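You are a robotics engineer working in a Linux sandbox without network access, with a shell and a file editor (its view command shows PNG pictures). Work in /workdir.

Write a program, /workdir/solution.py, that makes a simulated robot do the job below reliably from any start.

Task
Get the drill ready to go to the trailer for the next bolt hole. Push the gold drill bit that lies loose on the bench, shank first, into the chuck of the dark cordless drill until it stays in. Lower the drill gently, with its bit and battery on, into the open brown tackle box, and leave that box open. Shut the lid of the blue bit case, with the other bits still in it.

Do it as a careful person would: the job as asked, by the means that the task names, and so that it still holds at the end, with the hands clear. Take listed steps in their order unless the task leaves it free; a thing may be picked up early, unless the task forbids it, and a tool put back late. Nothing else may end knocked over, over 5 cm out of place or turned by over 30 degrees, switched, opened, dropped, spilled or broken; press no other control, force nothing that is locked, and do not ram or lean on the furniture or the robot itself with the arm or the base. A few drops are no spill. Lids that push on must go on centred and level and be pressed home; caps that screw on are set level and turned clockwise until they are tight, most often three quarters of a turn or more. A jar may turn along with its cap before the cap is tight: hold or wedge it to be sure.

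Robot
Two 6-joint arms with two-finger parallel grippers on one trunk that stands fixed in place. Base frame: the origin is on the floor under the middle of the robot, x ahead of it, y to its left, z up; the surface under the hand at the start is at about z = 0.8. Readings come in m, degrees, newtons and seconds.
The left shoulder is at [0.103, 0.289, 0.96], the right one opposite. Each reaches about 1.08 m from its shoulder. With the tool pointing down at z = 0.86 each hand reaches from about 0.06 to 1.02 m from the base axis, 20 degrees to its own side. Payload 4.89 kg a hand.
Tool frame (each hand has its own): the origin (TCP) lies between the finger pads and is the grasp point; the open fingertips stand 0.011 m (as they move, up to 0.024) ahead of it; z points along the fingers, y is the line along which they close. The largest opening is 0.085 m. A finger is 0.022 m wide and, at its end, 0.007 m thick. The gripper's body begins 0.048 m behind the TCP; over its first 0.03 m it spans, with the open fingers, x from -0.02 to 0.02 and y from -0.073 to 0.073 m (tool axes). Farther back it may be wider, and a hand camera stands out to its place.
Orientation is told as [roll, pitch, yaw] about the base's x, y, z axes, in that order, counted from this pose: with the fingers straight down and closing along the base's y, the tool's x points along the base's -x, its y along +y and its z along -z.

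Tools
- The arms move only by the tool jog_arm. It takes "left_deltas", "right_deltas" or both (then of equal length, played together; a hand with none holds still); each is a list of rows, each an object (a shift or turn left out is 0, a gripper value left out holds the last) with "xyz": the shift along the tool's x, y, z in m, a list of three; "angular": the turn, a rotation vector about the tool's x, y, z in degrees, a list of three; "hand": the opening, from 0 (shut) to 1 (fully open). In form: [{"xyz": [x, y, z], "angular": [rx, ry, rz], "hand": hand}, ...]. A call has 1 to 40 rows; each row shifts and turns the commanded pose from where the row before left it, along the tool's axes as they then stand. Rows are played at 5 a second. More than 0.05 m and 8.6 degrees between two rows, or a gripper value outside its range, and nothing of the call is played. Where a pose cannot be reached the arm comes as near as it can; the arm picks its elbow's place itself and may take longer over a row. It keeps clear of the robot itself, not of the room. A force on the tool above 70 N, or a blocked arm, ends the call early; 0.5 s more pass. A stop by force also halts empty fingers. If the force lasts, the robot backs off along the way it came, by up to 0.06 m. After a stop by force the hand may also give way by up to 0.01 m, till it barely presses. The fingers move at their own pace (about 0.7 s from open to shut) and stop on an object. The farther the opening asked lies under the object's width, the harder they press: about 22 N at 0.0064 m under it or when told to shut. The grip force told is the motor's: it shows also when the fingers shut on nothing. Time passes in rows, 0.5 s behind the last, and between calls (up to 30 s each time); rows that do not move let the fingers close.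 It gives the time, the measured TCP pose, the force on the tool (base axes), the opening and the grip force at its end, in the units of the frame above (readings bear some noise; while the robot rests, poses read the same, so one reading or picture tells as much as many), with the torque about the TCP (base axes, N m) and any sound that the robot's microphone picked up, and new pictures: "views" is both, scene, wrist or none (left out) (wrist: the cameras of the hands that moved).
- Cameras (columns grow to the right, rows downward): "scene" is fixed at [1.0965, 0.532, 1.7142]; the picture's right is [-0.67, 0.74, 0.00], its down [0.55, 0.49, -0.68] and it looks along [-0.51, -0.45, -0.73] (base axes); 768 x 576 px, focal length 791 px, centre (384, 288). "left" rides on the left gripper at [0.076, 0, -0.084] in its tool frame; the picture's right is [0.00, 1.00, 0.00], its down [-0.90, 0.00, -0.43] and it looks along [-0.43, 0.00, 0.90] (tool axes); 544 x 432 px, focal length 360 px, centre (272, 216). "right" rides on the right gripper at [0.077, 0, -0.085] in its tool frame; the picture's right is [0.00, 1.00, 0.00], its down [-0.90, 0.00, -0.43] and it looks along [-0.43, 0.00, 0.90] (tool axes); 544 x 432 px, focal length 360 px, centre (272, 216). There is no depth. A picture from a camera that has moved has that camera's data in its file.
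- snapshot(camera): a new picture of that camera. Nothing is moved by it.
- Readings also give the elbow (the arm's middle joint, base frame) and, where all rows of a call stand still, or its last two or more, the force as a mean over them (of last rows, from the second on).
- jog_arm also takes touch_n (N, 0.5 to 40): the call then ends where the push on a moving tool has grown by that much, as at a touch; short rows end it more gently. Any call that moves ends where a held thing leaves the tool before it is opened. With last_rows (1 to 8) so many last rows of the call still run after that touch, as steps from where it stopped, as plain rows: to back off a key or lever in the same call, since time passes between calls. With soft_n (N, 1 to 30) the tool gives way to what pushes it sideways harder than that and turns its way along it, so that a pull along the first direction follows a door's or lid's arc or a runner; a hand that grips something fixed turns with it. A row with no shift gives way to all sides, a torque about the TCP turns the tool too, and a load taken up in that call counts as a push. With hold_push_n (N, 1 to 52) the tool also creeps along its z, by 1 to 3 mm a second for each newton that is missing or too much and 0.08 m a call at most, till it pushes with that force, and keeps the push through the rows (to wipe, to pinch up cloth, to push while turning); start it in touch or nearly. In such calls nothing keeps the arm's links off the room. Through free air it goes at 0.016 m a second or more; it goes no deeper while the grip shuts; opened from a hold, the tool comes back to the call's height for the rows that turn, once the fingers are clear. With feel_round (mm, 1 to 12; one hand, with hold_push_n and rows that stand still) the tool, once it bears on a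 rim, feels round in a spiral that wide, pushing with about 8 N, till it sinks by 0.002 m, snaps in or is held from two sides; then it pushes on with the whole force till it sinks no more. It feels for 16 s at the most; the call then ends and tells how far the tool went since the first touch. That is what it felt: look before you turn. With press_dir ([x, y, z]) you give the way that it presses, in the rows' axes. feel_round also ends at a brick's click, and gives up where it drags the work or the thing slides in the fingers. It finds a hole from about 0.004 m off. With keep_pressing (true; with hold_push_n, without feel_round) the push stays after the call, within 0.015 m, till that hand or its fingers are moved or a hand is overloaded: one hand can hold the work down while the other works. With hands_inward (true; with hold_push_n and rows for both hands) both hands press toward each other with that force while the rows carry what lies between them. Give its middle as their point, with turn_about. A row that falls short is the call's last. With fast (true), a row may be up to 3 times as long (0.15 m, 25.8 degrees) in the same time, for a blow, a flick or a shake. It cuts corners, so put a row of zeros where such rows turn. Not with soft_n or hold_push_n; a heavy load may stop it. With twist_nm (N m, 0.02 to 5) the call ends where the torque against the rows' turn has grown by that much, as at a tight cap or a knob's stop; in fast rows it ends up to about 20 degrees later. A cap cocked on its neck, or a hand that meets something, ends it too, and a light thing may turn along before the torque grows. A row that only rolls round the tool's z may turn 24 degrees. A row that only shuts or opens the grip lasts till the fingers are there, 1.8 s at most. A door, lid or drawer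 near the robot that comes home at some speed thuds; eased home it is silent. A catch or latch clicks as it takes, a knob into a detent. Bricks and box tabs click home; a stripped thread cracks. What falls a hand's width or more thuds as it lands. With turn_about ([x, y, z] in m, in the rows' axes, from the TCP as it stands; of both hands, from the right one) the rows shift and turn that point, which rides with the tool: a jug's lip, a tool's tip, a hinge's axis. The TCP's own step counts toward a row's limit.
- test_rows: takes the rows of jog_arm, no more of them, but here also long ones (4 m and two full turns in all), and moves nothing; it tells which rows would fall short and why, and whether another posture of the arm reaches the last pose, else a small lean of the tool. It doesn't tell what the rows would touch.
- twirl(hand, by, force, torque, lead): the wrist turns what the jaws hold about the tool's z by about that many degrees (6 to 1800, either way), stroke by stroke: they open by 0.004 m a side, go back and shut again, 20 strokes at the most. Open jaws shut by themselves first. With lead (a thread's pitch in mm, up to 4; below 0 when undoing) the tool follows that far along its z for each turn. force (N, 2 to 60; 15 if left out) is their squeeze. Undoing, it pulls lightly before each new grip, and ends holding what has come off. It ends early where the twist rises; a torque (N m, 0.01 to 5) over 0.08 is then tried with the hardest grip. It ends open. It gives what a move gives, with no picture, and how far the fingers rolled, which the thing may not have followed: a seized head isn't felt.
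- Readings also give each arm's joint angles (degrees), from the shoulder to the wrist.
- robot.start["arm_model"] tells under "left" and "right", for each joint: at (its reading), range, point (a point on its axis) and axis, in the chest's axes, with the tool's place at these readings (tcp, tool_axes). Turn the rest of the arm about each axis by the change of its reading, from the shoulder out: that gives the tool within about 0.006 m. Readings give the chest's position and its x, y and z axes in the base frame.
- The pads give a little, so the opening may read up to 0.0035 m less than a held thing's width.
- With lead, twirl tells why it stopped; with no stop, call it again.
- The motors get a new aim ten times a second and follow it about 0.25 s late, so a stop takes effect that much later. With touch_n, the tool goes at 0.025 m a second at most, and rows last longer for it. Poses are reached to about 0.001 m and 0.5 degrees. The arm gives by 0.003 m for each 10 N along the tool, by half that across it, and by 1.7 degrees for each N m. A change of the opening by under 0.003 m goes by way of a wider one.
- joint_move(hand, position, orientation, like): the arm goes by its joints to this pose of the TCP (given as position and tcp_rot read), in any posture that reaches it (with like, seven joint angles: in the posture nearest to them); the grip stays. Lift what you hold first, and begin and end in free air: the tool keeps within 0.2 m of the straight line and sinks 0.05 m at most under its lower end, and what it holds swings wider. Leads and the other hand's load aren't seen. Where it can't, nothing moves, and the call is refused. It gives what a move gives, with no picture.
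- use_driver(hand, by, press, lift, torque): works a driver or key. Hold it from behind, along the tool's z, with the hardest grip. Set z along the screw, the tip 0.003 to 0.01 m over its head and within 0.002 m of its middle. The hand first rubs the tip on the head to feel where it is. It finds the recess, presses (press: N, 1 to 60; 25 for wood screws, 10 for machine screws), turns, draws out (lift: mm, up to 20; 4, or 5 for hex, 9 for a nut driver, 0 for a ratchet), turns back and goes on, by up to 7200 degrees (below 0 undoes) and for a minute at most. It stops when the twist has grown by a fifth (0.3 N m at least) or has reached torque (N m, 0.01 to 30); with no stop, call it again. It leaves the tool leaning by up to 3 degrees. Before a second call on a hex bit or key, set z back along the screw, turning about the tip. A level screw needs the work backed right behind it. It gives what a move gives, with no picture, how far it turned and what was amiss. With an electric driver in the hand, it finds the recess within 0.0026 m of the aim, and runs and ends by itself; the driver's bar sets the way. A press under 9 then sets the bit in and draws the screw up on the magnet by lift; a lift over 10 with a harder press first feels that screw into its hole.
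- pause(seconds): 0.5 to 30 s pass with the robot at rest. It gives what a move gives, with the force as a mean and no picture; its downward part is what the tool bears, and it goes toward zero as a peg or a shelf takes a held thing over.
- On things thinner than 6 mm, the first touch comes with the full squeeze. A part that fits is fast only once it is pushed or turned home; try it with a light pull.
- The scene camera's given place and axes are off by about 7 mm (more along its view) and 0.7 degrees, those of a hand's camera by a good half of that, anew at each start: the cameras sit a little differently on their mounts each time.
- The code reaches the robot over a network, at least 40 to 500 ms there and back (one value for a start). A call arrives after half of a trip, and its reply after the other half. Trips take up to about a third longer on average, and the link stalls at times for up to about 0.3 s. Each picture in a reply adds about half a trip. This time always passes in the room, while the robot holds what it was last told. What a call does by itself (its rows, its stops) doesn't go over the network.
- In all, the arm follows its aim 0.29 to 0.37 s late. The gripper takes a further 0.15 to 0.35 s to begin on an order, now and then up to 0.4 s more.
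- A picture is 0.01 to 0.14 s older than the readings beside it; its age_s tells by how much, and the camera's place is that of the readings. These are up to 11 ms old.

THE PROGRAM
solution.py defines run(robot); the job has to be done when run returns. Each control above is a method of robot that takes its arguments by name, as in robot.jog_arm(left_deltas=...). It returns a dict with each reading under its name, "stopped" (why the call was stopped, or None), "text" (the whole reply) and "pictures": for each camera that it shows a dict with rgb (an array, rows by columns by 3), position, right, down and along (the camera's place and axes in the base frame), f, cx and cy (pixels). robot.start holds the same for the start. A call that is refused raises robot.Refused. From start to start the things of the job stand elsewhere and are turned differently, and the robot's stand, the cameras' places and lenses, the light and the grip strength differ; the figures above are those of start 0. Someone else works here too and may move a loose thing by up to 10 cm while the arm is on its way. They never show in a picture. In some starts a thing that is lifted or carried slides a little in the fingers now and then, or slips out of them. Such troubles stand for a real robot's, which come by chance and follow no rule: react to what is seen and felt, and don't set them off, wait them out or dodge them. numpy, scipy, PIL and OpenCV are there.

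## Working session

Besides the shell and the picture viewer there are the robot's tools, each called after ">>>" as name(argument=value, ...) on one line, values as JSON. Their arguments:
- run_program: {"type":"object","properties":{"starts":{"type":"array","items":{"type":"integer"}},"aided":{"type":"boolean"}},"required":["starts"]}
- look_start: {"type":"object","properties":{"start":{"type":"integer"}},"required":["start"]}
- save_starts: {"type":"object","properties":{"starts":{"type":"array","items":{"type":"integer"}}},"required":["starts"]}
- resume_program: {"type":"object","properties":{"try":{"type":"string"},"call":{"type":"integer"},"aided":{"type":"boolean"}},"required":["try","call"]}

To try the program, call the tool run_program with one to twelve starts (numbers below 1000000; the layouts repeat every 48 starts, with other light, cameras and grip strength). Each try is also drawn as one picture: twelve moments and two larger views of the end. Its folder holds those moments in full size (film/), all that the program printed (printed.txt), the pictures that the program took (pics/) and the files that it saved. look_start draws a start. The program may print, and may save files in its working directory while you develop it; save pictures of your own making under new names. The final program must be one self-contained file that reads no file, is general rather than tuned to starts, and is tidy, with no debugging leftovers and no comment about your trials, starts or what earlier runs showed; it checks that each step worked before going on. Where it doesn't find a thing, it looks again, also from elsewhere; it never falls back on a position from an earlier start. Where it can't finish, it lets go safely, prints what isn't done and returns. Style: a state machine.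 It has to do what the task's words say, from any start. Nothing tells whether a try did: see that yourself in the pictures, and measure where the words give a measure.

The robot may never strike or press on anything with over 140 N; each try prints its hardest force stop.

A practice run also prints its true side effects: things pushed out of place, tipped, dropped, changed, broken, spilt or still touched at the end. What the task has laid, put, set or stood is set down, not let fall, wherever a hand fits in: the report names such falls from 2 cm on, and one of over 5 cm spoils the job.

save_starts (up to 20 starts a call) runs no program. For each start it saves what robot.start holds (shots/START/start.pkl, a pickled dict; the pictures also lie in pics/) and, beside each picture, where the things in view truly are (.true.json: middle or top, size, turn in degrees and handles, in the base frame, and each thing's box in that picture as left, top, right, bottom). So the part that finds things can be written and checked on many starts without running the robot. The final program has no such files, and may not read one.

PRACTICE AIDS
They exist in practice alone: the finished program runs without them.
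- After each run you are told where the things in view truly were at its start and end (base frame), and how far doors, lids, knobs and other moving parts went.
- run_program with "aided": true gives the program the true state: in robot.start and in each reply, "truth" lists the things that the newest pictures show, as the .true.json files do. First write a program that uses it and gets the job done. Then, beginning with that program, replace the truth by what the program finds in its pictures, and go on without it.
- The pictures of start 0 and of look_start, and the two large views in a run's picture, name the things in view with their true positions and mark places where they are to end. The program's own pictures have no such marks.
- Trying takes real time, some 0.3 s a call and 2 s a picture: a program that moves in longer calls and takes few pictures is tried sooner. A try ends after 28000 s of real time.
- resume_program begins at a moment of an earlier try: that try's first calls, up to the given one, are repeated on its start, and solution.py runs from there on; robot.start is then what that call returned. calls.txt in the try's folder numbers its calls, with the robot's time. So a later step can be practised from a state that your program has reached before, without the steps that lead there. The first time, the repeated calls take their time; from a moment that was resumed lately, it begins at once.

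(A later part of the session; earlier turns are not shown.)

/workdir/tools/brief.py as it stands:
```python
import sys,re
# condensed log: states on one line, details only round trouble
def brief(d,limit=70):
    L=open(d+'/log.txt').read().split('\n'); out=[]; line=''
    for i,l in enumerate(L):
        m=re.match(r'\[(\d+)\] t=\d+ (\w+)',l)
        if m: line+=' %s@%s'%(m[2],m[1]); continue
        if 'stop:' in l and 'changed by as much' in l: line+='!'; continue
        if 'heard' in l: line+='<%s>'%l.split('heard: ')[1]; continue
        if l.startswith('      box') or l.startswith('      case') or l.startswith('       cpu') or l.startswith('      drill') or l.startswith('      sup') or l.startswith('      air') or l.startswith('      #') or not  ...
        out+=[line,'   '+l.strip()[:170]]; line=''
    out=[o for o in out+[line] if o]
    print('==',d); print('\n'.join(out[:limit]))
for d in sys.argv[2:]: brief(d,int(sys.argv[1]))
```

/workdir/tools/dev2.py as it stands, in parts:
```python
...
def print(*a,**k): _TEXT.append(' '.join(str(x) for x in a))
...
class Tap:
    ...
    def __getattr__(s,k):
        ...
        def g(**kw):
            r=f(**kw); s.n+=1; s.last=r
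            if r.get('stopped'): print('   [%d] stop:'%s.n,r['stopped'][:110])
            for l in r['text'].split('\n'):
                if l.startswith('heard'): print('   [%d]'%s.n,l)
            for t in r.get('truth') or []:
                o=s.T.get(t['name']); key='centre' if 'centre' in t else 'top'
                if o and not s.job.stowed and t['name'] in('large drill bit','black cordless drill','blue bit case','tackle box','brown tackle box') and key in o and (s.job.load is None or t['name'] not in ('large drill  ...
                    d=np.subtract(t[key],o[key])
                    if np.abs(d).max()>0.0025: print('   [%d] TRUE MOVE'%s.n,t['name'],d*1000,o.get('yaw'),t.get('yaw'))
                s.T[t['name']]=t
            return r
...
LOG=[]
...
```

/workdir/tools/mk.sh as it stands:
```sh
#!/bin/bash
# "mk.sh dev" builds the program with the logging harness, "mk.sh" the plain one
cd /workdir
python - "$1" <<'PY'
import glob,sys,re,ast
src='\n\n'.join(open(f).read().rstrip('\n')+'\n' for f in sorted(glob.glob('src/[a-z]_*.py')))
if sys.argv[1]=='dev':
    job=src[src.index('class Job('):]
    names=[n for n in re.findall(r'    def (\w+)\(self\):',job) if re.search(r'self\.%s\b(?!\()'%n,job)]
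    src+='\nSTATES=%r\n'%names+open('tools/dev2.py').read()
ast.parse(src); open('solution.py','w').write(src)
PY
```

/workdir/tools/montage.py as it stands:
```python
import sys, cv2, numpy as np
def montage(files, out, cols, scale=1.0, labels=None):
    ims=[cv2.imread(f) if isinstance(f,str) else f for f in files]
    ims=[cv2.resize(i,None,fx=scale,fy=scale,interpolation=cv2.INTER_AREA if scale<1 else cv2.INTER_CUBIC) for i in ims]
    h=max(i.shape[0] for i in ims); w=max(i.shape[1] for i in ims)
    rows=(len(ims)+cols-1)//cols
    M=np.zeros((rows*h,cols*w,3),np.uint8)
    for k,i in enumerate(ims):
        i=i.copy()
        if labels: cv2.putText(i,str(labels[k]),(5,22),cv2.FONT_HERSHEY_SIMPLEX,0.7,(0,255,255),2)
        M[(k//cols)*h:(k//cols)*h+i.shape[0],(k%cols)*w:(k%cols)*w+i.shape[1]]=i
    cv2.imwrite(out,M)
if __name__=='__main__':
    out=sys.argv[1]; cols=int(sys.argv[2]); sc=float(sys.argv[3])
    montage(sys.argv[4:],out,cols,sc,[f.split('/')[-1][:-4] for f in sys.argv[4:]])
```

>>> run_program(starts=[348102,597485,441596,418521,811174,309660,435055,283218,306464,407825,728450,637083], aided=false)

```text
start 348102: the program ran to its end; ended at 752 s after 330 calls; force stops 0; side effects: none; picture: runs/048_start348102/film.png
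truly, at the start (base frame, m): drill chuck middle [0.435, 0.074, 0.948], turned to -0.0 degrees (shut 0.0, open 360.0); black cordless drill middle [0.462, 0.052, 0.86], turned 50.0 degrees; tackle box top [0.717, -0.206, 0.804], turned 127.0 degrees; blue bit case lid middle [0.702, 0.316, 0.888], turned to 112.0 degrees (shut 0.0, open 112.0); tackle box lid middle [0.631, -0.093, 1.136], turned to 98.0 degrees (shut 0.0, open 98.0); drill clutch ring middle [0.426, 0.082, 0.913], turned to 0.0 degrees (shut 0.0, open 120.0); drill speed switch middle [0.391, 0.11, 0.891], slid to 0.0 (shut 0.0, open 0.01); drill trigger middle [0.461, 0.053, 0.886], slid to -0.0 (shut 0.0, open 0.008); drill battery middle [0.559, -0.029, 0.864], turned 50.0 degrees; drill direction switch middle [0.446, 0.072, 0.873], slid to 0.005 (shut -0.005, open 0.005); large drill bit middle [0.47, -0.045, 0.805], turned -135.0 degrees; brown tackle box middle [0.715, -0.203, 0.895], turned 127.0 degrees; thickest drill bit middle [0.736, 0.203, 0.809], turned -135.0 degrees; thick drill bit middle [0.759, 0.219, 0.808], turned -135.0 degrees
truly, at the end (base frame, m): drill chuck middle [0.737, -0.134, 0.952], turned to 0.0 degrees (shut 0.0, open 360.0); black cordless drill middle [0.727, -0.166, 0.864], turned -16.0 degrees; tackle box top [0.717, -0.206, 0.804], turned 127.0 degrees; blue bit case lid middle [0.78, 0.238, 0.826], turned to -0.0 degrees (shut 0.0, open 112.0)
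truly, parts that move: drill chuck turns from 0 (shut) to 360 (open) degrees: -0 at the start, -0.1 to 0.1 on the way, 0 at the end; blue bit case lid turns from 0 (shut) to 112 (open) degrees: 112 at the start, -0 to 112 on the way, -0 at the end; tackle box lid turns from 0 (shut) to 98 (open) degrees: 98 at the start, 98 to 98 on the way, 98 at the end; drill clutch ring turns from 0 (shut) to 120 (open) degrees: 0 at the start, 0 to 0 on the way, 0 at the end; drill speed switch slides from 0 (shut) to 10 (open) mm: 0 at the start, 0 to 0 on the way, 0 at the end; drill trigger slides from 0 (shut) to 8 (open) mm: -0 at the start, -0 to -0 on the way, -0 at the end; drill direction switch slides from -5 (shut) to 5 (open) mm: 5 at the start, 5 to 5 on the way, 5 at the end; blue bit case latch slides from 0 (shut) to 22 (open) mm: 0 at the start, 0 to 0 on the way, 0 at the end
The job is done.

start 597485: the program ran to its end; ended at 696 s after 292 calls; force stops 0; side effects: none; picture: runs/048_start597485/film.png
truly, at the start (base frame, m): drill chuck middle [0.527, 0.271, 0.948], turned to -0.0 degrees (shut 0.0, open 360.0); black cordless drill middle [0.51, 0.242, 0.86], turned -30.0 degrees; blue bit case lid middle [0.737, 0.352, 0.888], turned to 112.0 degrees (shut 0.0, open 112.0); large drill bit middle [0.505, -0.01, 0.805], turned -135.0 degrees; drill speed switch middle [0.556, 0.321, 0.891], slid to 0.0 (shut 0.0, open 0.01); drill clutch ring middle [0.534, 0.282, 0.913], turned to 0.0 degrees (shut 0.0, open 120.0); drill battery middle [0.447, 0.132, 0.864], turned -30.0 degrees; drill direction switch middle [0.527, 0.26, 0.873], slid to 0.005 (shut -0.005, open 0.005); drill trigger middle [0.511, 0.242, 0.886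], slid to -0.0 (shut 0.0, open 0.008)
truly, at the end (base frame, m): drill chuck middle [1.017, -0.155, 0.952], turned to 0.1 degrees (shut 0.0, open 360.0); black cordless drill middle [0.984, -0.163, 0.864], turned -76.0 degrees; tackle box top [0.947, -0.177, 0.804], turned 68.0 degrees; blue bit case lid middle [0.815, 0.274, 0.826], turned to -0.0 degrees (shut 0.0, open 112.0)
truly, parts that move: drill chuck turns from 0 (shut) to 360 (open) degrees: -0 at the start, -0 to 0.1 on the way, 0.1 at the end; blue bit case lid turns from 0 (shut) to 112 (open) degrees: 112 at the start, -0 to 112 on the way, -0 at the end; drill speed switch slides from 0 (shut) to 10 (open) mm: 0 at the start, 0 to 0 on the way, 0 at the end; drill clutch ring turns from 0 (shut) to 120 (open) degrees: 0 at the start, 0 to 0 on the way, 0 at the end; drill direction switch slides from -5 (shut) to 5 (open) mm: 5 at the start, 5 to 5 on the way, 5 at the end; drill trigger slides from 0 (shut) to 8 (open) mm: -0 at the start, -0 to -0 on the way, -0 at the end; blue bit case latch slides from 0 (shut) to 22 (open) mm: 0 at the start, 0 to 0 on the way, 0 at the end; tackle box lid turns from 0 (shut) to 98 (open) degrees: 98 at the start, 98 to 98 on the way, 98 at the end
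The job is done.

start 441596: the program ran to its end; ended at 1014 s after 495 calls; force stops 0; side effects: none; picture: runs/048_start441596/film.png
truly, at the start (base frame, m): drill chuck middle [0.574, -0.061, 0.948], turned to 0.0 degrees (shut 0.0, open 360.0); black cordless drill middle [0.544, -0.076, 0.86], turned -63.0 degrees; tackle box top [0.84, -0.232, 0.804], turned 130.0 degrees; blue bit case lid middle [0.702, 0.246, 0.888], turned to 112.0 degrees (shut 0.0, open 112.0); tackle box lid middle [0.749, -0.123, 1.136], turned to 98.0 degrees (shut 0.0, open 98.0); drill clutch ring middle [0.585, -0.055, 0.913], turned to 0.0 degrees (shut 0.0, open 120.0); drill trigger middle [0.545, -0.076, 0.886], slid to -0.0 (shut 0.0, open 0.008); drill battery middle [0.431, -0.134, 0.864], turned -63.0 degrees; drill direction switch middle [0.568, -0.07, 0.873], slid to 0.005 (shut -0.005, open 0.005); drill speed switch middle [0.625, -0.035, 0.891], slid to 0.0 (shut 0.0, open 0.01); large drill bit middle [0.442, -0.102, 0.805], turned 26.0 degrees; thickest drill bit middle [0.736, 0.132, 0.809], turned -135.0 degrees
truly, at the end (base frame, m): drill chuck middle [0.852, -0.158, 0.952], turned to -0.0 degrees (shut 0.0, open 360.0); black cordless drill middle [0.844, -0.191, 0.864], turned -14.0 degrees; blue bit case lid middle [0.78, 0.168, 0.826], turned to -0.0 degrees (shut 0.0, open 112.0)
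truly, parts that move: drill chuck turns from 0 (shut) to 360 (open) degrees: 0 at the start, 0 to 0.1 on the way, -0 at the end; blue bit case lid turns from 0 (shut) to 112 (open) degrees: 112 at the start, -0 to 112 on the way, -0 at the end; tackle box lid turns from 0 (shut) to 98 (open) degrees: 98 at the start, 98 to 98 on the way, 98 at the end; drill clutch ring turns from 0 (shut) to 120 (open) degrees: 0 at the start, 0 to 0 on the way, 0 at the end; drill trigger slides from 0 (shut) to 8 (open) mm: -0 at the start, -0 to -0 on the way, -0 at the end; drill direction switch slides from -5 (shut) to 5 (open) mm: 5 at the start, 5 to 5 on the way, 5 at the end; drill speed switch slides from 0 (shut) to 10 (open) mm: 0 at the start, 0 to 0 on the way, 0 at the end; blue bit case latch slides from 0 (shut) to 22 (open) mm: 0 at the start, 0 to 0 on the way, 0 at the end
The job is done.

start 418521: the program ran to its end; ended at 737 s after 324 calls; force stops 0; side effects: none; picture: runs/048_start418521/film.png
truly, at the start (base frame, m): drill chuck middle [0.484, 0.163, 0.948], turned to -0.0 degrees (shut 0.0, open 360.0); black cordless drill middle [0.483, 0.129, 0.86], turned -1.0 degrees; blue bit case lid middle [0.667, 0.352, 0.888], turned to 112.0 degrees (shut 0.0, open 112.0); tackle box lid middle [0.665, -0.105, 1.136], turned to 98.0 degrees (shut 0.0, open 98.0); drill speed switch middle [0.485, 0.22, 0.891], slid to 0.0 (shut 0.0, open 0.01); drill clutch ring middle [0.484, 0.175, 0.913], turned to 0.0 degrees (shut 0.0, open 120.0); drill direction switch middle [0.489, 0.153, 0.873], slid to 0.005 (shut -0.005, open 0.005); drill battery middle [0.482, 0.002, 0.864], turned -1.0 degrees; brown tackle box middle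 [0.793, -0.157, 0.895], turned 158.0 degrees; thickest drill bit middle [0.701, 0.238, 0.809], turned -135.0 degrees; thick drill bit middle [0.724, 0.255, 0.808], turned -135.0 degrees; large drill bit middle [0.434, -0.01, 0.805], turned -135.0 degrees; blue bit case middle [0.74, 0.278, 0.811], turned -135.0 degrees; medium drill bit middle [0.75, 0.269, 0.807], turned -135.0 degrees; thin drill bit middle [0.772, 0.286, 0.806], turned -135.0 degrees; thinnest drill bit middle [0.795, 0.302, 0.806], turned -135.0 degrees
truly, at the end (base frame, m): drill chuck middle [0.77, -0.091, 0.952], turned to 12.0 degrees (shut 0.0, open 360.0); black cordless drill middle [0.778, -0.124, 0.864], turned 13.0 degrees; blue bit case lid middle [0.745, 0.274, 0.826], turned to -0.0 degrees (shut 0.0, open 112.0)
truly, parts that move: drill chuck turns from 0 (shut) to 360 (open) degrees: -0 at the start, -0.6 to 12 on the way, 12 at the end; blue bit case lid turns from 0 (shut) to 112 (open) degrees: 112 at the start, -0 to 112 on the way, -0 at the end; tackle box lid turns from 0 (shut) to 98 (open) degrees: 98 at the start, 98 to 98 on the way, 98 at the end; drill speed switch slides from 0 (shut) to 10 (open) mm: 0 at the start, 0 to 0 on the way, 0 at the end; drill clutch ring turns from 0 (shut) to 120 (open) degrees: 0 at the start, 0 to 0 on the way, 0 at the end; drill direction switch slides from -5 (shut) to 5 (open) mm: 5 at the start, 5 to 5 on the way, 5 at the end; drill trigger slides from 0 (shut) to 8 (open) mm: -0 at the start, -0 to -0 on the way, -0 at the end; blue bit case latch slides from 0 (shut) to 22 (open) mm: 0 at the start, 0 to 0 on the way, 0 at the end
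The job is done.

start 811174: the program ran to its end; ended at 755 s after 340 calls; force stops 0; side effects: none; picture: runs/048_start811174/film.png
truly, at the start (base frame, m): drill chuck middle [0.422, 0.066, 0.948], turned to -0.0 degrees (shut 0.0, open 360.0); black cordless drill middle [0.455, 0.072, 0.86], turned 100.0 degrees; blue bit case lid middle [0.702, 0.246, 0.888], turned to 112.0 degrees (shut 0.0, open 112.0); drill battery middle [0.58, 0.095, 0.864], turned 100.0 degrees; drill clutch ring middle [0.41, 0.064, 0.913], turned to 0.0 degrees (shut 0.0, open 120.0); drill trigger middle [0.455, 0.072, 0.886], slid to -0.0 (shut 0.0, open 0.008); large drill bit middle [0.47, -0.116, 0.805], turned -135.0 degrees; drill direction switch middle [0.43, 0.073, 0.873], slid to 0.005 (shut -0.005, open 0.005); brown tackle box middle [0.784, -0.296, 0.895], turned -12.0 degrees; thickest drill bit middle [0.736, 0.132, 0.809], turned -135.0 degrees; tackle box lid middle [0.919, -0.324, 1.136], turned to 98.0 degrees (shut 0.0, open 98.0); thick drill bit middle [0.759, 0.149, 0.808], turned -135.0 degrees; blue bit case middle [0.776, 0.172, 0.811], turned -135.0 degrees; medium drill bit middle [0.785, 0.163, 0.807], turned -135.0 degrees; thin drill bit middle [0.807, 0.18, 0.806], turned -135.0 degrees; thinnest drill bit middle [0.83, 0.196, 0.806], turned -135.0 degrees
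truly, at the end (base frame, m): drill chuck middle [0.816, -0.359, 0.952], turned to 0.0 degrees (shut 0.0, open 360.0); black cordless drill middle [0.802, -0.328, 0.864], turned -155.0 degrees; blue bit case lid middle [0.78, 0.168, 0.826], turned to -0.0 degrees (shut 0.0, open 112.0)
truly, parts that move: drill chuck turns from 0 (shut) to 360 (open) degrees: -0 at the start, -0.1 to -0 on the way, 0 at the end; blue bit case lid turns from 0 (shut) to 112 (open) degrees: 112 at the start, -0 to 112 on the way, -0 at the end; drill clutch ring turns from 0 (shut) to 120 (open) degrees: 0 at the start, 0 to 0 on the way, 0 at the end; drill trigger slides from 0 (shut) to 8 (open) mm: -0 at the start, -0 to -0 on the way, -0 at the end; drill direction switch slides from -5 (shut) to 5 (open) mm: 5 at the start, 5 to 5 on the way, 5 at the end; tackle box lid turns from 0 (shut) to 98 (open) degrees: 98 at the start, 98 to 98 on the way, 98 at the end; drill speed switch slides from 0 (shut) to 10 (open) mm: 0 at the start, 0 to 0 on the way, 0 at the end; blue bit case latch slides from 0 (shut) to 22 (open) mm: 0 at the start, 0 to 0 on the way, 0 at the end
The job is done.

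start 309660: the program ran to its end; ended at 823 s after 367 calls; force stops 0; side effects: none; picture: runs/048_start309660/film.png
truly, at the start (base frame, m): drill chuck middle [0.679, -0.028, 0.948], turned to -0.0 degrees (shut 0.0, open 360.0); black cordless drill middle [0.65, -0.011, 0.86], turned -119.0 degrees; blue bit case lid middle [0.737, 0.352, 0.888], turned to 112.0 degrees (shut 0.0, open 112.0); tackle box lid middle [0.818, -0.1, 1.136], turned to 98.0 degrees (shut 0.0, open 98.0); drill battery middle [0.539, 0.051, 0.864], turned -119.0 degrees; drill clutch ring middle [0.69, -0.033, 0.913], turned to 0.0 degrees (shut 0.0, open 120.0); drill trigger middle [0.65, -0.011, 0.886], slid to -0.0 (shut 0.0, open 0.008); drill direction switch middle [0.668, -0.027, 0.873], slid to 0.005 (shut -0.005, open 0.005); large drill bit middle [0.505, -0.01, 0.805], turned -135.0 degrees; drill speed switch middle [0.729, -0.055, 0.891], slid to 0.0 (shut 0.0, open 0.01)
truly, at the end (base frame, m): drill chuck middle [0.92, -0.142, 0.952], turned to 0.1 degrees (shut 0.0, open 360.0); black cordless drill middle [0.91, -0.175, 0.864], turned -17.0 degrees; blue bit case lid middle [0.815, 0.274, 0.826], turned to -0.0 degrees (shut 0.0, open 112.0)
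truly, parts that move: drill chuck turns from 0 (shut) to 360 (open) degrees: -0 at the start, -0.1 to 0.1 on the way, 0.1 at the end; blue bit case lid turns from 0 (shut) to 112 (open) degrees: 112 at the start, -0 to 112 on the way, -0 at the end; tackle box lid turns from 0 (shut) to 98 (open) degrees: 98 at the start, 98 to 98 on the way, 98 at the end; drill clutch ring turns from 0 (shut) to 120 (open) degrees: 0 at the start, 0 to 0 on the way, 0 at the end; drill trigger slides from 0 (shut) to 8 (open) mm: -0 at the start, -0 to -0 on the way, -0 at the end; drill direction switch slides from -5 (shut) to 5 (open) mm: 5 at the start, 5 to 5 on the way, 5 at the end; drill speed switch slides from 0 (shut) to 10 (open) mm: 0 at the start, 0 to 0 on the way, 0 at the end; blue bit case latch slides from 0 (shut) to 22 (open) mm: 0 at the start, 0 to 0 on the way, 0 at the end
The job is done.

start 435055: the program ran to its end; ended at 760 s after 333 calls; force stops 0; side effects: none; picture: runs/048_start435055/film.png
truly, at the start (base frame, m): drill chuck middle [0.525, 0.031, 0.948], turned to -0.0 degrees (shut 0.0, open 360.0); black cordless drill middle [0.541, 0.061, 0.86], turned 151.0 degrees; tackle box top [0.923, -0.253, 0.804], turned -72.0 degrees; blue bit case lid middle [0.707, 0.253, 0.888], turned to 112.0 degrees (shut 0.0, open 112.0); drill speed switch middle [0.497, -0.019, 0.891], slid to 0.0 (shut 0.0, open 0.01); drill clutch ring middle [0.519, 0.02, 0.913], turned to 0.0 degrees (shut 0.0, open 120.0); large drill bit middle [0.47, -0.116, 0.805], turned -135.0 degrees; drill direction switch middle [0.525, 0.042, 0.873], slid to 0.005 (shut -0.005, open 0.005); drill trigger middle [0.541, 0.06, 0.886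], slid to -0.0 (shut 0.0, open 0.008); drill battery middle [0.602, 0.172, 0.864], turned 151.0 degrees
truly, at the end (base frame, m): drill chuck middle [0.963, -0.171, 0.952], turned to 0.3 degrees (shut 0.0, open 360.0); black cordless drill middle [0.938, -0.194, 0.864], turned -47.0 degrees; tackle box top [0.923, -0.253, 0.804], turned -72.0 degrees; blue bit case lid middle [0.781, 0.171, 0.826], turned to -0.0 degrees (shut 0.0, open 112.0)
truly, parts that move: drill chuck turns from 0 (shut) to 360 (open) degrees: -0 at the start, -0.1 to 0.4 on the way, 0.3 at the end; blue bit case lid turns from 0 (shut) to 112 (open) degrees: 112 at the start, -0 to 112 on the way, -0 at the end; drill speed switch slides from 0 (shut) to 10 (open) mm: 0 at the start, 0 to 0 on the way, 0 at the end; drill clutch ring turns from 0 (shut) to 120 (open) degrees: 0 at the start, 0 to 0 on the way, 0 at the end; drill direction switch slides from -5 (shut) to 5 (open) mm: 5 at the start, 5 to 5 on the way, 5 at the end; drill trigger slides from 0 (shut) to 8 (open) mm: -0 at the start, -0 to -0 on the way, -0 at the end; tackle box lid turns from 0 (shut) to 98 (open) degrees: 98 at the start, 98 to 98 on the way, 98 at the end; blue bit case latch slides from 0 (shut) to 22 (open) mm: -0 at the start, -0 to -0 on the way, 0 at the end
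The job is done.

start 283218: the program ran to its end; ended at 834 s after 363 calls; force stops 0; side effects: none; picture: runs/048_start283218/film.png
truly, at the start (base frame, m): drill chuck middle [0.514, 0.125, 0.948], turned to -0.0 degrees (shut 0.0, open 360.0); black cordless drill middle [0.519, 0.091, 0.86], turned 9.0 degrees; tackle box top [0.798, -0.271, 0.804], turned 116.0 degrees; blue bit case lid middle [0.737, 0.281, 0.888], turned to 112.0 degrees (shut 0.0, open 112.0); tackle box lid middle [0.735, -0.143, 1.136], turned to 98.0 degrees (shut 0.0, open 98.0); drill battery middle [0.538, -0.034, 0.864], turned 9.0 degrees; large drill bit middle [0.505, -0.081, 0.805], turned -135.0 degrees; drill trigger middle [0.519, 0.092, 0.886], slid to -0.0 (shut 0.0, open 0.008); drill speed switch middle [0.506, 0.182, 0.891], slid to 0.0 (shut 0.0, open 0.01); drill clutch ring middle [0.513, 0.137, 0.913], turned to 0.0 degrees (shut 0.0, open 120.0); drill direction switch middle [0.521, 0.116, 0.873], slid to 0.005 (shut -0.005, open 0.005); brown tackle box middle [0.797, -0.267, 0.895], turned 116.0 degrees; thickest drill bit middle [0.771, 0.168, 0.809], turned -135.0 degrees; thick drill bit middle [0.795, 0.184, 0.808], turned -135.0 degrees; blue bit case middle [0.811, 0.207, 0.811], turned -135.0 degrees
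truly, at the end (base frame, m): drill chuck middle [0.83, -0.203, 0.952], turned to -0.1 degrees (shut 0.0, open 360.0); black cordless drill middle [0.814, -0.233, 0.864], turned -28.0 degrees; blue bit case lid middle [0.815, 0.203, 0.826], turned to -0.0 degrees (shut 0.0, open 112.0)
truly, parts that move: drill chuck turns from 0 (shut) to 360 (open) degrees: -0 at the start, -0.3 to -0 on the way, -0.1 at the end; blue bit case lid turns from 0 (shut) to 112 (open) degrees: 112 at the start, -0 to 112 on the way, -0 at the end; tackle box lid turns from 0 (shut) to 98 (open) degrees: 98 at the start, 98 to 98 on the way, 98 at the end; drill trigger slides from 0 (shut) to 8 (open) mm: -0 at the start, -0 to -0 on the way, -0 at the end; drill speed switch slides from 0 (shut) to 10 (open) mm: 0 at the start, 0 to 0 on the way, 0 at the end; drill clutch ring turns from 0 (shut) to 120 (open) degrees: 0 at the start, 0 to 0 on the way, 0 at the end; drill direction switch slides from -5 (shut) to 5 (open) mm: 5 at the start, 5 to 5 on the way, 5 at the end; blue bit case latch slides from 0 (shut) to 22 (open) mm: 0 at the start, 0 to 0 on the way, 0 at the end
The job is done.

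start 306464: the program ran to its end; ended at 630 s after 278 calls; force stops 0; side effects: none; picture: runs/048_start306464/film.png
truly, at the start (base frame, m): drill chuck middle [0.52, 0.082, 0.948], turned to -0.0 degrees (shut 0.0, open 360.0); black cordless drill middle [0.539, 0.11, 0.86], turned 145.0 degrees; blue bit case lid middle [0.667, 0.352, 0.888], turned to 112.0 degrees (shut 0.0, open 112.0); tackle box lid middle [0.559, -0.227, 1.136], turned to 98.0 degrees (shut 0.0, open 98.0); drill battery middle [0.612, 0.214, 0.864], turned 145.0 degrees; drill trigger middle [0.539, 0.109, 0.886], slid to -0.0 (shut 0.0, open 0.008); drill clutch ring middle [0.513, 0.072, 0.913], turned to 0.0 degrees (shut 0.0, open 120.0); drill direction switch middle [0.521, 0.093, 0.873], slid to 0.005 (shut -0.005, open 0.005); thickest drill bit middle [0.701, 0.238, 0.809], turned -135.0 degrees; brown tackle box middle [0.659, -0.131, 0.895], turned -136.0 degrees; thick drill bit middle [0.724, 0.255, 0.808], turned -135.0 degrees
truly, at the end (base frame, m): drill chuck middle [0.663, -0.204, 0.952], turned to -0.0 degrees (shut 0.0, open 360.0); black cordless drill middle [0.661, -0.17, 0.864], turned -176.0 degrees; blue bit case lid middle [0.745, 0.274, 0.826], turned to -0.0 degrees (shut 0.0, open 112.0); tackle box lid middle [0.559, -0.227, 1.136], turned to 98.0 degrees (shut 0.0, open 98.0)
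truly, parts that move: drill chuck turns from 0 (shut) to 360 (open) degrees: -0 at the start, -0 to 0.1 on the way, -0 at the end; blue bit case lid turns from 0 (shut) to 112 (open) degrees: 112 at the start, -0 to 112 on the way, -0 at the end; tackle box lid turns from 0 (shut) to 98 (open) degrees: 98 at the start, 98 to 98 on the way, 98 at the end; drill trigger slides from 0 (shut) to 8 (open) mm: -0 at the start, -0 to -0 on the way, -0 at the end; drill clutch ring turns from 0 (shut) to 120 (open) degrees: 0 at the start, 0 to 0 on the way, 0 at the end; drill direction switch slides from -5 (shut) to 5 (open) mm: 5 at the start, 5 to 5 on the way, 5 at the end; drill speed switch slides from 0 (shut) to 10 (open) mm: 0 at the start, 0 to 0 on the way, 0 at the end; blue bit case latch slides from 0 (shut) to 22 (open) mm: 0 at the start, 0 to 0 on the way, 0 at the end
The job is done.

start 407825: the program ran to its end; ended at 900 s after 354 calls; force stops 0; side effects: none; picture: runs/048_start407825/film.png
truly, at the start (base frame, m): drill chuck middle [0.778, -0.022, 0.948], turned to -0.0 degrees (shut 0.0, open 360.0); black cordless drill middle [0.802, 0.003, 0.86], turned 135.0 degrees; blue bit case lid middle [0.737, 0.281, 0.888], turned to 112.0 degrees (shut 0.0, open 112.0); drill speed switch middle [0.738, -0.063, 0.891], slid to 0.0 (shut 0.0, open 0.01); drill clutch ring middle [0.77, -0.03, 0.913], turned to 0.0 degrees (shut 0.0, open 120.0); large drill bit middle [0.505, -0.081, 0.805], turned -135.0 degrees; thickest drill bit middle [0.771, 0.168, 0.809], turned -135.0 degrees; drill trigger middle [0.801, 0.002, 0.886], slid to -0.0 (shut 0.0, open 0.008); thick drill bit middle [0.795, 0.184, 0.808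], turned -135.0 degrees; drill direction switch middle [0.781, -0.011, 0.873], slid to 0.005 (shut -0.005, open 0.005)
truly, at the end (base frame, m): drill chuck middle [0.968, -0.306, 0.952], turned to 0.1 degrees (shut 0.0, open 360.0); black cordless drill middle [0.943, -0.284, 0.864], turned -131.0 degrees; blue bit case lid middle [0.815, 0.203, 0.826], turned to -0.0 degrees (shut 0.0, open 112.0)
truly, parts that move: drill chuck turns from 0 (shut) to 360 (open) degrees: -0 at the start, -0.2 to 0.1 on the way, 0.1 at the end; blue bit case lid turns from 0 (shut) to 112 (open) degrees: 112 at the start, -0 to 112 on the way, -0 at the end; drill speed switch slides from 0 (shut) to 10 (open) mm: 0 at the start, 0 to 0 on the way, 0 at the end; drill clutch ring turns from 0 (shut) to 120 (open) degrees: 0 at the start, 0 to 0 on the way, 0 at the end; drill trigger slides from 0 (shut) to 8 (open) mm: -0 at the start, -0 to -0 on the way, -0 at the end; drill direction switch slides from -5 (shut) to 5 (open) mm: 5 at the start, 5 to 5 on the way, 5 at the end; blue bit case latch slides from 0 (shut) to 22 (open) mm: 2.9 at the start, 2.9 to 2.9 on the way, 2.9 at the end; tackle box lid turns from 0 (shut) to 98 (open) degrees: 98 at the start, 98 to 98 on the way, 98 at the end
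The job is done.

start 728450: the program ran to its end; ended at 800 s after 328 calls; force stops 0; side effects: none; picture: runs/048_start728450/film.png
truly, at the start (base frame, m): drill chuck middle [0.611, 0.008, 0.948], turned to -0.0 degrees (shut 0.0, open 360.0); black cordless drill middle [0.643, 0.02, 0.86], turned 111.0 degrees; blue bit case lid middle [0.702, 0.316, 0.888], turned to 112.0 degrees (shut 0.0, open 112.0); drill clutch ring middle [0.6, 0.004, 0.913], turned to 0.0 degrees (shut 0.0, open 120.0); drill speed switch middle [0.557, -0.012, 0.891], slid to 0.0 (shut 0.0, open 0.01); drill direction switch middle [0.618, 0.016, 0.873], slid to 0.005 (shut -0.005, open 0.005); drill trigger middle [0.642, 0.02, 0.886], slid to -0.0 (shut 0.0, open 0.008); large drill bit middle [0.47, -0.045, 0.805], turned -135.0 degrees; thickest drill bit middle [0.736, 0.203, 0.809], turned -135.0 degrees; thick drill bit middle [0.759, 0.219, 0.808], turned -135.0 degrees; blue bit case middle [0.776, 0.243, 0.811], turned -135.0 degrees; medium drill bit middle [0.785, 0.233, 0.807], turned -135.0 degrees
truly, at the end (base frame, m): drill chuck middle [0.901, -0.23, 0.952], turned to -0.2 degrees (shut 0.0, open 360.0); black cordless drill middle [0.867, -0.235, 0.864], turned -81.0 degrees; blue bit case lid middle [0.78, 0.238, 0.826], turned to -0.0 degrees (shut 0.0, open 112.0)
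truly, parts that move: drill chuck turns from 0 (shut) to 360 (open) degrees: -0 at the start, -0.4 to -0 on the way, -0.2 at the end; blue bit case lid turns from 0 (shut) to 112 (open) degrees: 112 at the start, -0 to 112 on the way, -0 at the end; drill clutch ring turns from 0 (shut) to 120 (open) degrees: 0 at the start, 0 to 0 on the way, 0 at the end; drill speed switch slides from 0 (shut) to 10 (open) mm: 0 at the start, 0 to 0 on the way, 0 at the end; drill direction switch slides from -5 (shut) to 5 (open) mm: 5 at the start, 5 to 5 on the way, 5 at the end; drill trigger slides from 0 (shut) to 8 (open) mm: -0 at the start, -0 to -0 on the way, -0 at the end; tackle box lid turns from 0 (shut) to 98 (open) degrees: 98 at the start, 98 to 98 on the way, 98 at the end; blue bit case latch slides from 0 (shut) to 22 (open) mm: 0 at the start, 0 to 0 on the way, 0 at the end
The job is done.

start 637083: the program ran to its end; ended at 1446 s after 667 calls; force stops 0; side effects: none; picture: runs/048_start637083/film.png
truly, at the start (base frame, m): drill chuck middle [0.529, 0.133, 0.948], turned to -0.0 degrees (shut 0.0, open 360.0); black cordless drill middle [0.553, 0.157, 0.86], turned 136.0 degrees; tackle box top [0.776, -0.133, 0.804], turned 139.0 degrees; blue bit case lid middle [0.702, 0.387, 0.888], turned to 112.0 degrees (shut 0.0, open 112.0); tackle box lid middle [0.669, -0.04, 1.136], turned to 98.0 degrees (shut 0.0, open 98.0); drill battery middle [0.64, 0.249, 0.864], turned 136.0 degrees; drill trigger middle [0.552, 0.157, 0.886], slid to -0.0 (shut 0.0, open 0.008); drill clutch ring middle [0.521, 0.124, 0.913], turned to 0.0 degrees (shut 0.0, open 120.0); drill direction switch middle [0.532, 0.143, 0.873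], slid to 0.005 (shut -0.005, open 0.005); brown tackle box middle [0.773, -0.13, 0.895], turned 139.0 degrees; thickest drill bit middle [0.736, 0.274, 0.809], turned -135.0 degrees
truly, at the end (base frame, m): drill chuck middle [0.78, -0.064, 0.952], turned to 0.6 degrees (shut 0.0, open 360.0); black cordless drill middle [0.777, -0.098, 0.864], turned -5.0 degrees; tackle box top [0.776, -0.133, 0.804], turned 139.0 degrees; blue bit case lid middle [0.78, 0.309, 0.826], turned to -0.0 degrees (shut 0.0, open 112.0)
truly, parts that move: drill chuck turns from 0 (shut) to 360 (open) degrees: -0 at the start, -0.2 to 0.8 on the way, 0.6 at the end; blue bit case lid turns from 0 (shut) to 112 (open) degrees: 112 at the start, -0 to 112 on the way, -0 at the end; tackle box lid turns from 0 (shut) to 98 (open) degrees: 98 at the start, 98 to 98 on the way, 98 at the end; drill trigger slides from 0 (shut) to 8 (open) mm: -0 at the start, -0 to -0 on the way, -0 at the end; drill clutch ring turns from 0 (shut) to 120 (open) degrees: 0 at the start, 0 to 0 on the way, 0 at the end; drill direction switch slides from -5 (shut) to 5 (open) mm: 5 at the start, 5 to 5 on the way, 5 at the end; drill speed switch slides from 0 (shut) to 10 (open) mm: 0 at the start, 0 to 0 on the way, 0 at the end; blue bit case latch slides from 0 (shut) to 22 (open) mm: 0 at the start, 0 to 0 on the way, 0 at the end
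Setback: stopped in row 3 (right hand): the force on the tool changed by as much as was asked; the commanded pose now lies on the row's line, as far along as the tool got
Setback: stopped in row 3 (right hand): the force on the tool changed by as much as was asked; the commanded pose now lies on the row's line, as far along as the tool got
Setback: stopped in row 3 (right hand): the force on the tool changed by as much as was asked; the commanded pose now lies on the row's line, as far along as the tool got
Setback: stopped in row 3 (right hand): the force on the tool changed by as much as was asked; the commanded pose now lies on the row's line, as far along as the tool got
Setback: stopped in row 2 (right hand): the force on the tool changed by as much as was asked; the commanded pose now lies on the row's line, as far along as the tool got
Setback: stopped in row 3 (right hand): the force on the tool changed by as much as was asked; the commanded pose now lies on the row's line, as far along as the tool got
Setback: stopped in row 3 (right hand): the force on the tool changed by as much as was asked; the commanded pose now lies on the row's line, as far along as the tool got
Setback: stopped in row 3 (right hand): the force on the tool changed by as much as was asked; the commanded pose now lies on the row's line, as far along as the tool got
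Setback: stopped in row 3 (right hand): the force on the tool changed by as much as was asked; the commanded pose now lies on the row's line, as far along as the tool got
Setback: stopped in row 3 (right hand): the force on the tool changed by as much as was asked; the commanded pose now lies on the row's line, as far along as the tool got
Setback: stopped in row 3 (right hand): the force on the tool changed by as much as was asked; the commanded pose now lies on the row's line, as far along as the tool got
Setback: stopped in row 3 (right hand): the force on the tool changed by as much as was asked; the commanded pose now lies on the row's line, as far along as the tool got
Setback: stopped in row 3 (right hand): the force on the tool changed by as much as was asked; the commanded pose now lies on the row's line, as far along as the tool got
The job is done.
```

```bash
cd /workdir && ls runs/048_start637083 runs/048_start637083/film; head -c 1500 runs/048_start637083/calls.txt; cat > tools/ends.py <<'E'
import sys,glob,cv2,numpy as np
ims=[]
for d in sorted(glob.glob('/workdir/runs/%s_start*'%sys.argv[1])):
    im=cv2.imread(d+'/film.png'); c=im[600:1000,53:586].copy()
    c=cv2.resize(c,(426,320),interpolation=cv2.INTER_AREA)
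    cv2.putText(c,d.split('start')[-1],(4,18),0,0.6,(0,0,255),2); ims.append(c)
while len(ims)%4: ims.append(ims[0]*0)
cv2.imwrite('/workdir/tmp/ends_%s.png'%sys.argv[1],np.vstack([np.hstack(ims[i:i+4]) for i in range(0,len(ims),4)]))
E
python tools/ends.py 048
```

```text
runs/048_start637083:
calls.txt
film
film.png
pics
printed.txt
solution.py

runs/048_start637083/film:
00_0s.png
01_35s.png
02_114s.png
03_166s.png
04_240s.png
05_334s.png
06_519s.png
07_715s.png
08_884s.png
09_1035s.png
10_1282s.png
11_1446s.png
1 2.5 s jog_arm
2 3.5 s jog_arm
3 6.0 s jog_arm
4 7.0 s jog_arm
5 9.1 s jog_arm
6 11.4 s jog_arm
7 13.5 s jog_arm
8 15.8 s jog_arm
9 16.9 s pause
10 16.9 s snapshot
11 19.5 s jog_arm
12 21.8 s jog_arm
13 22.8 s pause
14 22.9 s snapshot
15 25.6 s jog_arm
16 28.3 s jog_arm
17 29.4 s pause
18 29.4 s snapshot
19 32.3 s jog_arm
20 35.0 s jog_arm
21 36.0 s pause
22 36.1 s snapshot
23 38.5 s jog_arm
24 40.8 s jog_arm
25 41.8 s pause
26 41.9 s snapshot
27 44.6 s jog_arm
28 47.3 s jog_arm
29 48.4 s pause
30 48.4 s snapshot
31 51.2 s jog_arm
32 53.9 s jog_arm
33 85.3 s jog_arm
34 87.9 s jog_arm
35 90.4 s jog_arm
36 92.9 s jog_arm
37 94.0 s pause
38 94.0 s snapshot
39 95.1 s pause
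40 95.2 s snapshot
41 99.2 s jog_arm
42 102.3 s jog_arm
43 105.8 s jog_arm
44 106.8 s jog_arm
45 109.1 s jog_arm
46 111.3 s jog_arm
47 114.4 s jog_arm
48 115.8 s pause
49 119.4 s jog_arm
50 122.9 s jog_arm
51 123.9 s pause
52 124.0 s snapshot
53 127.3 s jog_arm
54 129.9 s jog_arm
55 131.6 s jog_arm
56 133.2 s jog_arm
57 134.8 s jog_arm
58 136.5 s jog_arm
59 139.1 s jog_arm
60 141.8 s jog_arm
61 145.1 s jog_arm
62 148.5 s jog_arm
63 151.1 s jog_arm
64 153.6 s jog_arm
65 156.0 s jog_arm
66 157.2 s pause
67 157.2 s snapshot
68 159.6 s jog_arm
69 161.9 s jog_arm
70 162.9 s pause
71 163.0 s snapshot
72 165.8 s jog_arm
73 168.4 s jog_arm
74 169.5 s pause
75 169.6 s snapshot
76 172.4 s jog_arm
77 175.1 s jog_arm
78 176.2 s pause
79 176.2 s snapshot
80 178.6 s jog_arm
81 180.9 s jog_arm
82 181.9 s pause
83 182.0 s sna
```

View /workdir/tmp/ends_048.png

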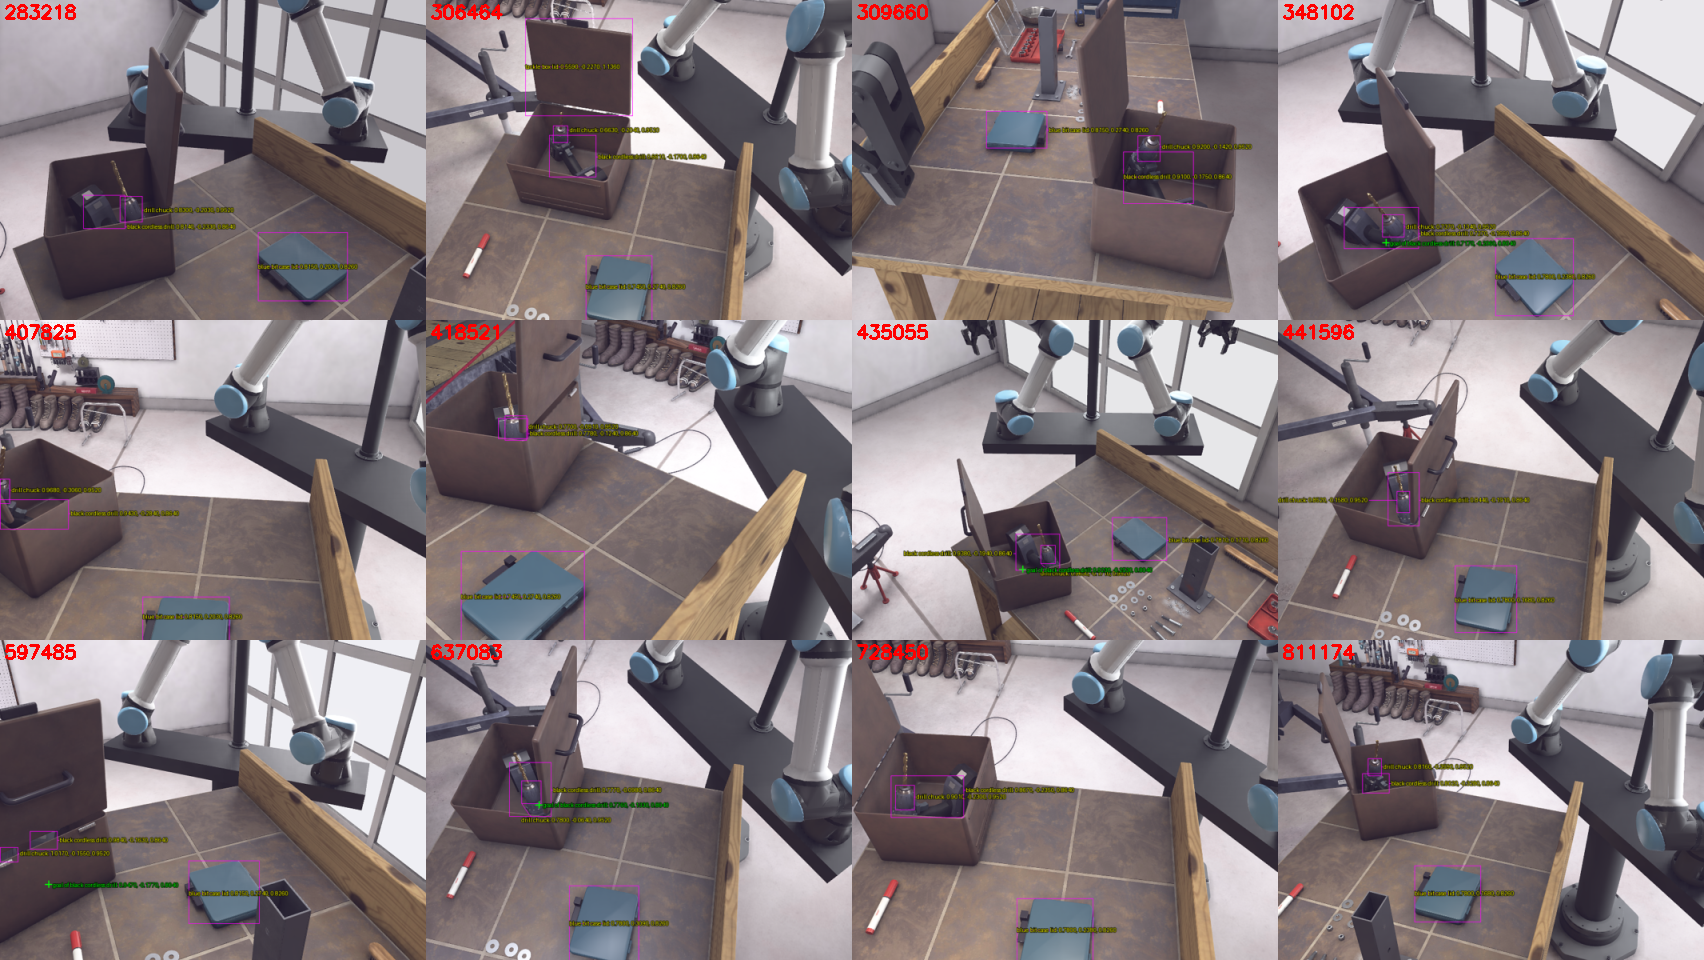

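View /workdir/runs/048_start637083/film.png

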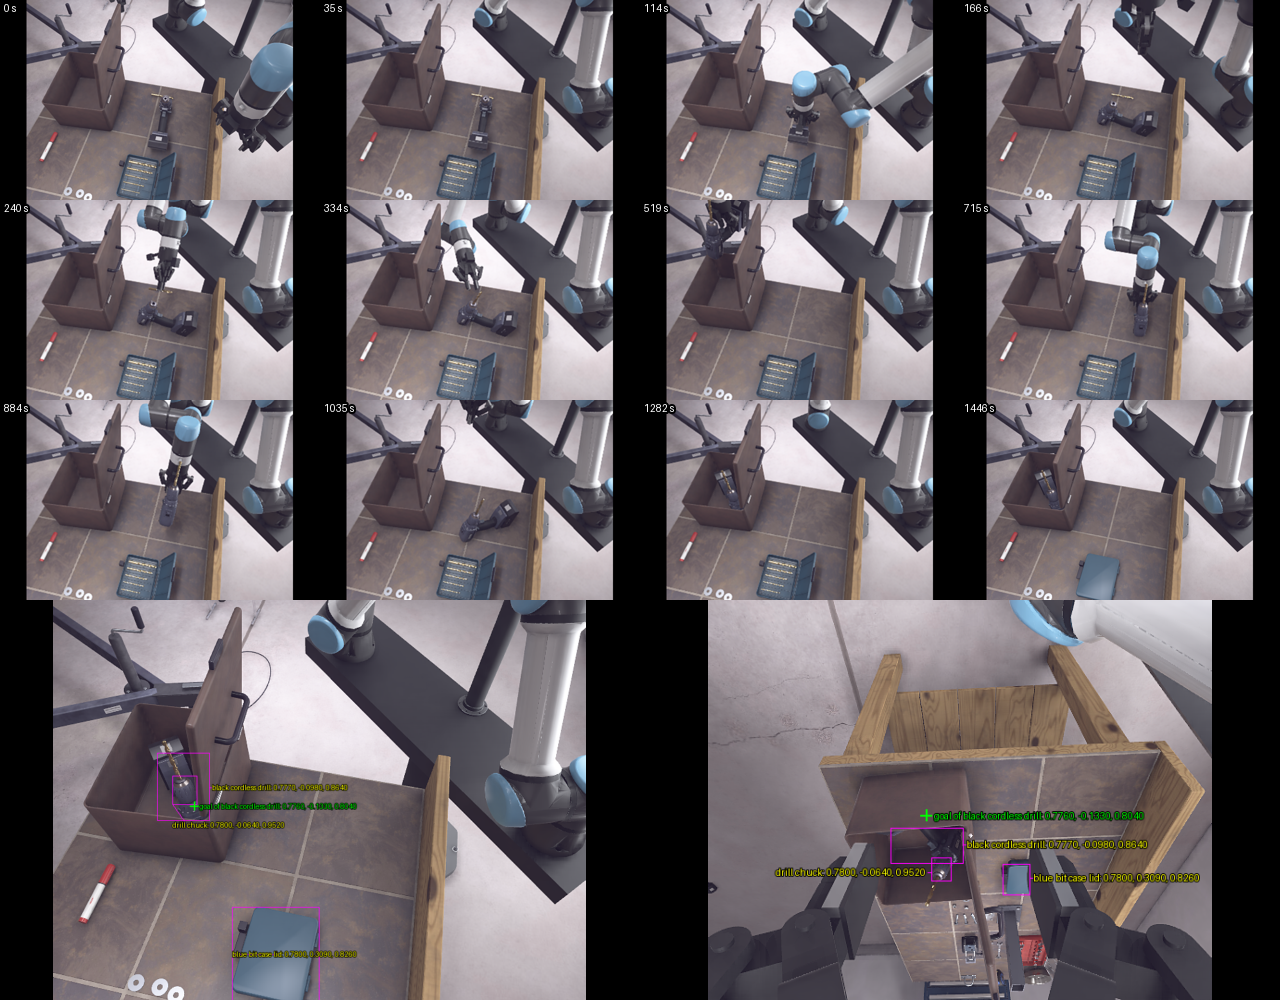

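```bash
cd /workdir && python - <<'E'
s=open('tools/dev2.py').read()
s=s.replace("""            if r.get('stopped'): print('   [%d] stop:'%s.n,r['stopped'][:110])
""","""            if r.get('stopped'):
                print('   [%d] stop:'%s.n,r['stopped'][:110])
                h='left' if 'left_deltas' in kw else 'right'
                print('        touch_n',kw.get('touch_n'),'f',np.array(r[h+'_ft_force']),'tq',np.array(r[h+'_torque']),'w',r[h+'_gripper_width'],'g',r[h+'_grip_force'],'q',np.array(r[h+'_joint angles']))
            LOG.append(dict(kind='call',n=s.n,name=k,kw=kw,r={a:b for a,b in r.items() if a not in('pictures',)}))
""")
open('tools/dev2.py','w').write(s)
E
grep -n "kind" tools/replay.py tools/brief.py | head; tools/mk.sh dev
```

```text
tools/replay.py:22:    def state(s,n): return Fake([e for e in s.L if e['n']<=n and e['kind']=='state'][-1])
tools/replay.py:26:            if e['kind']=='view' and a<=e['n']<=b:
tools/replay.py:33:            if e['kind']=='view' and e['n']<=n: T.update({t['name']:t for t in e['truth'] or []})
```

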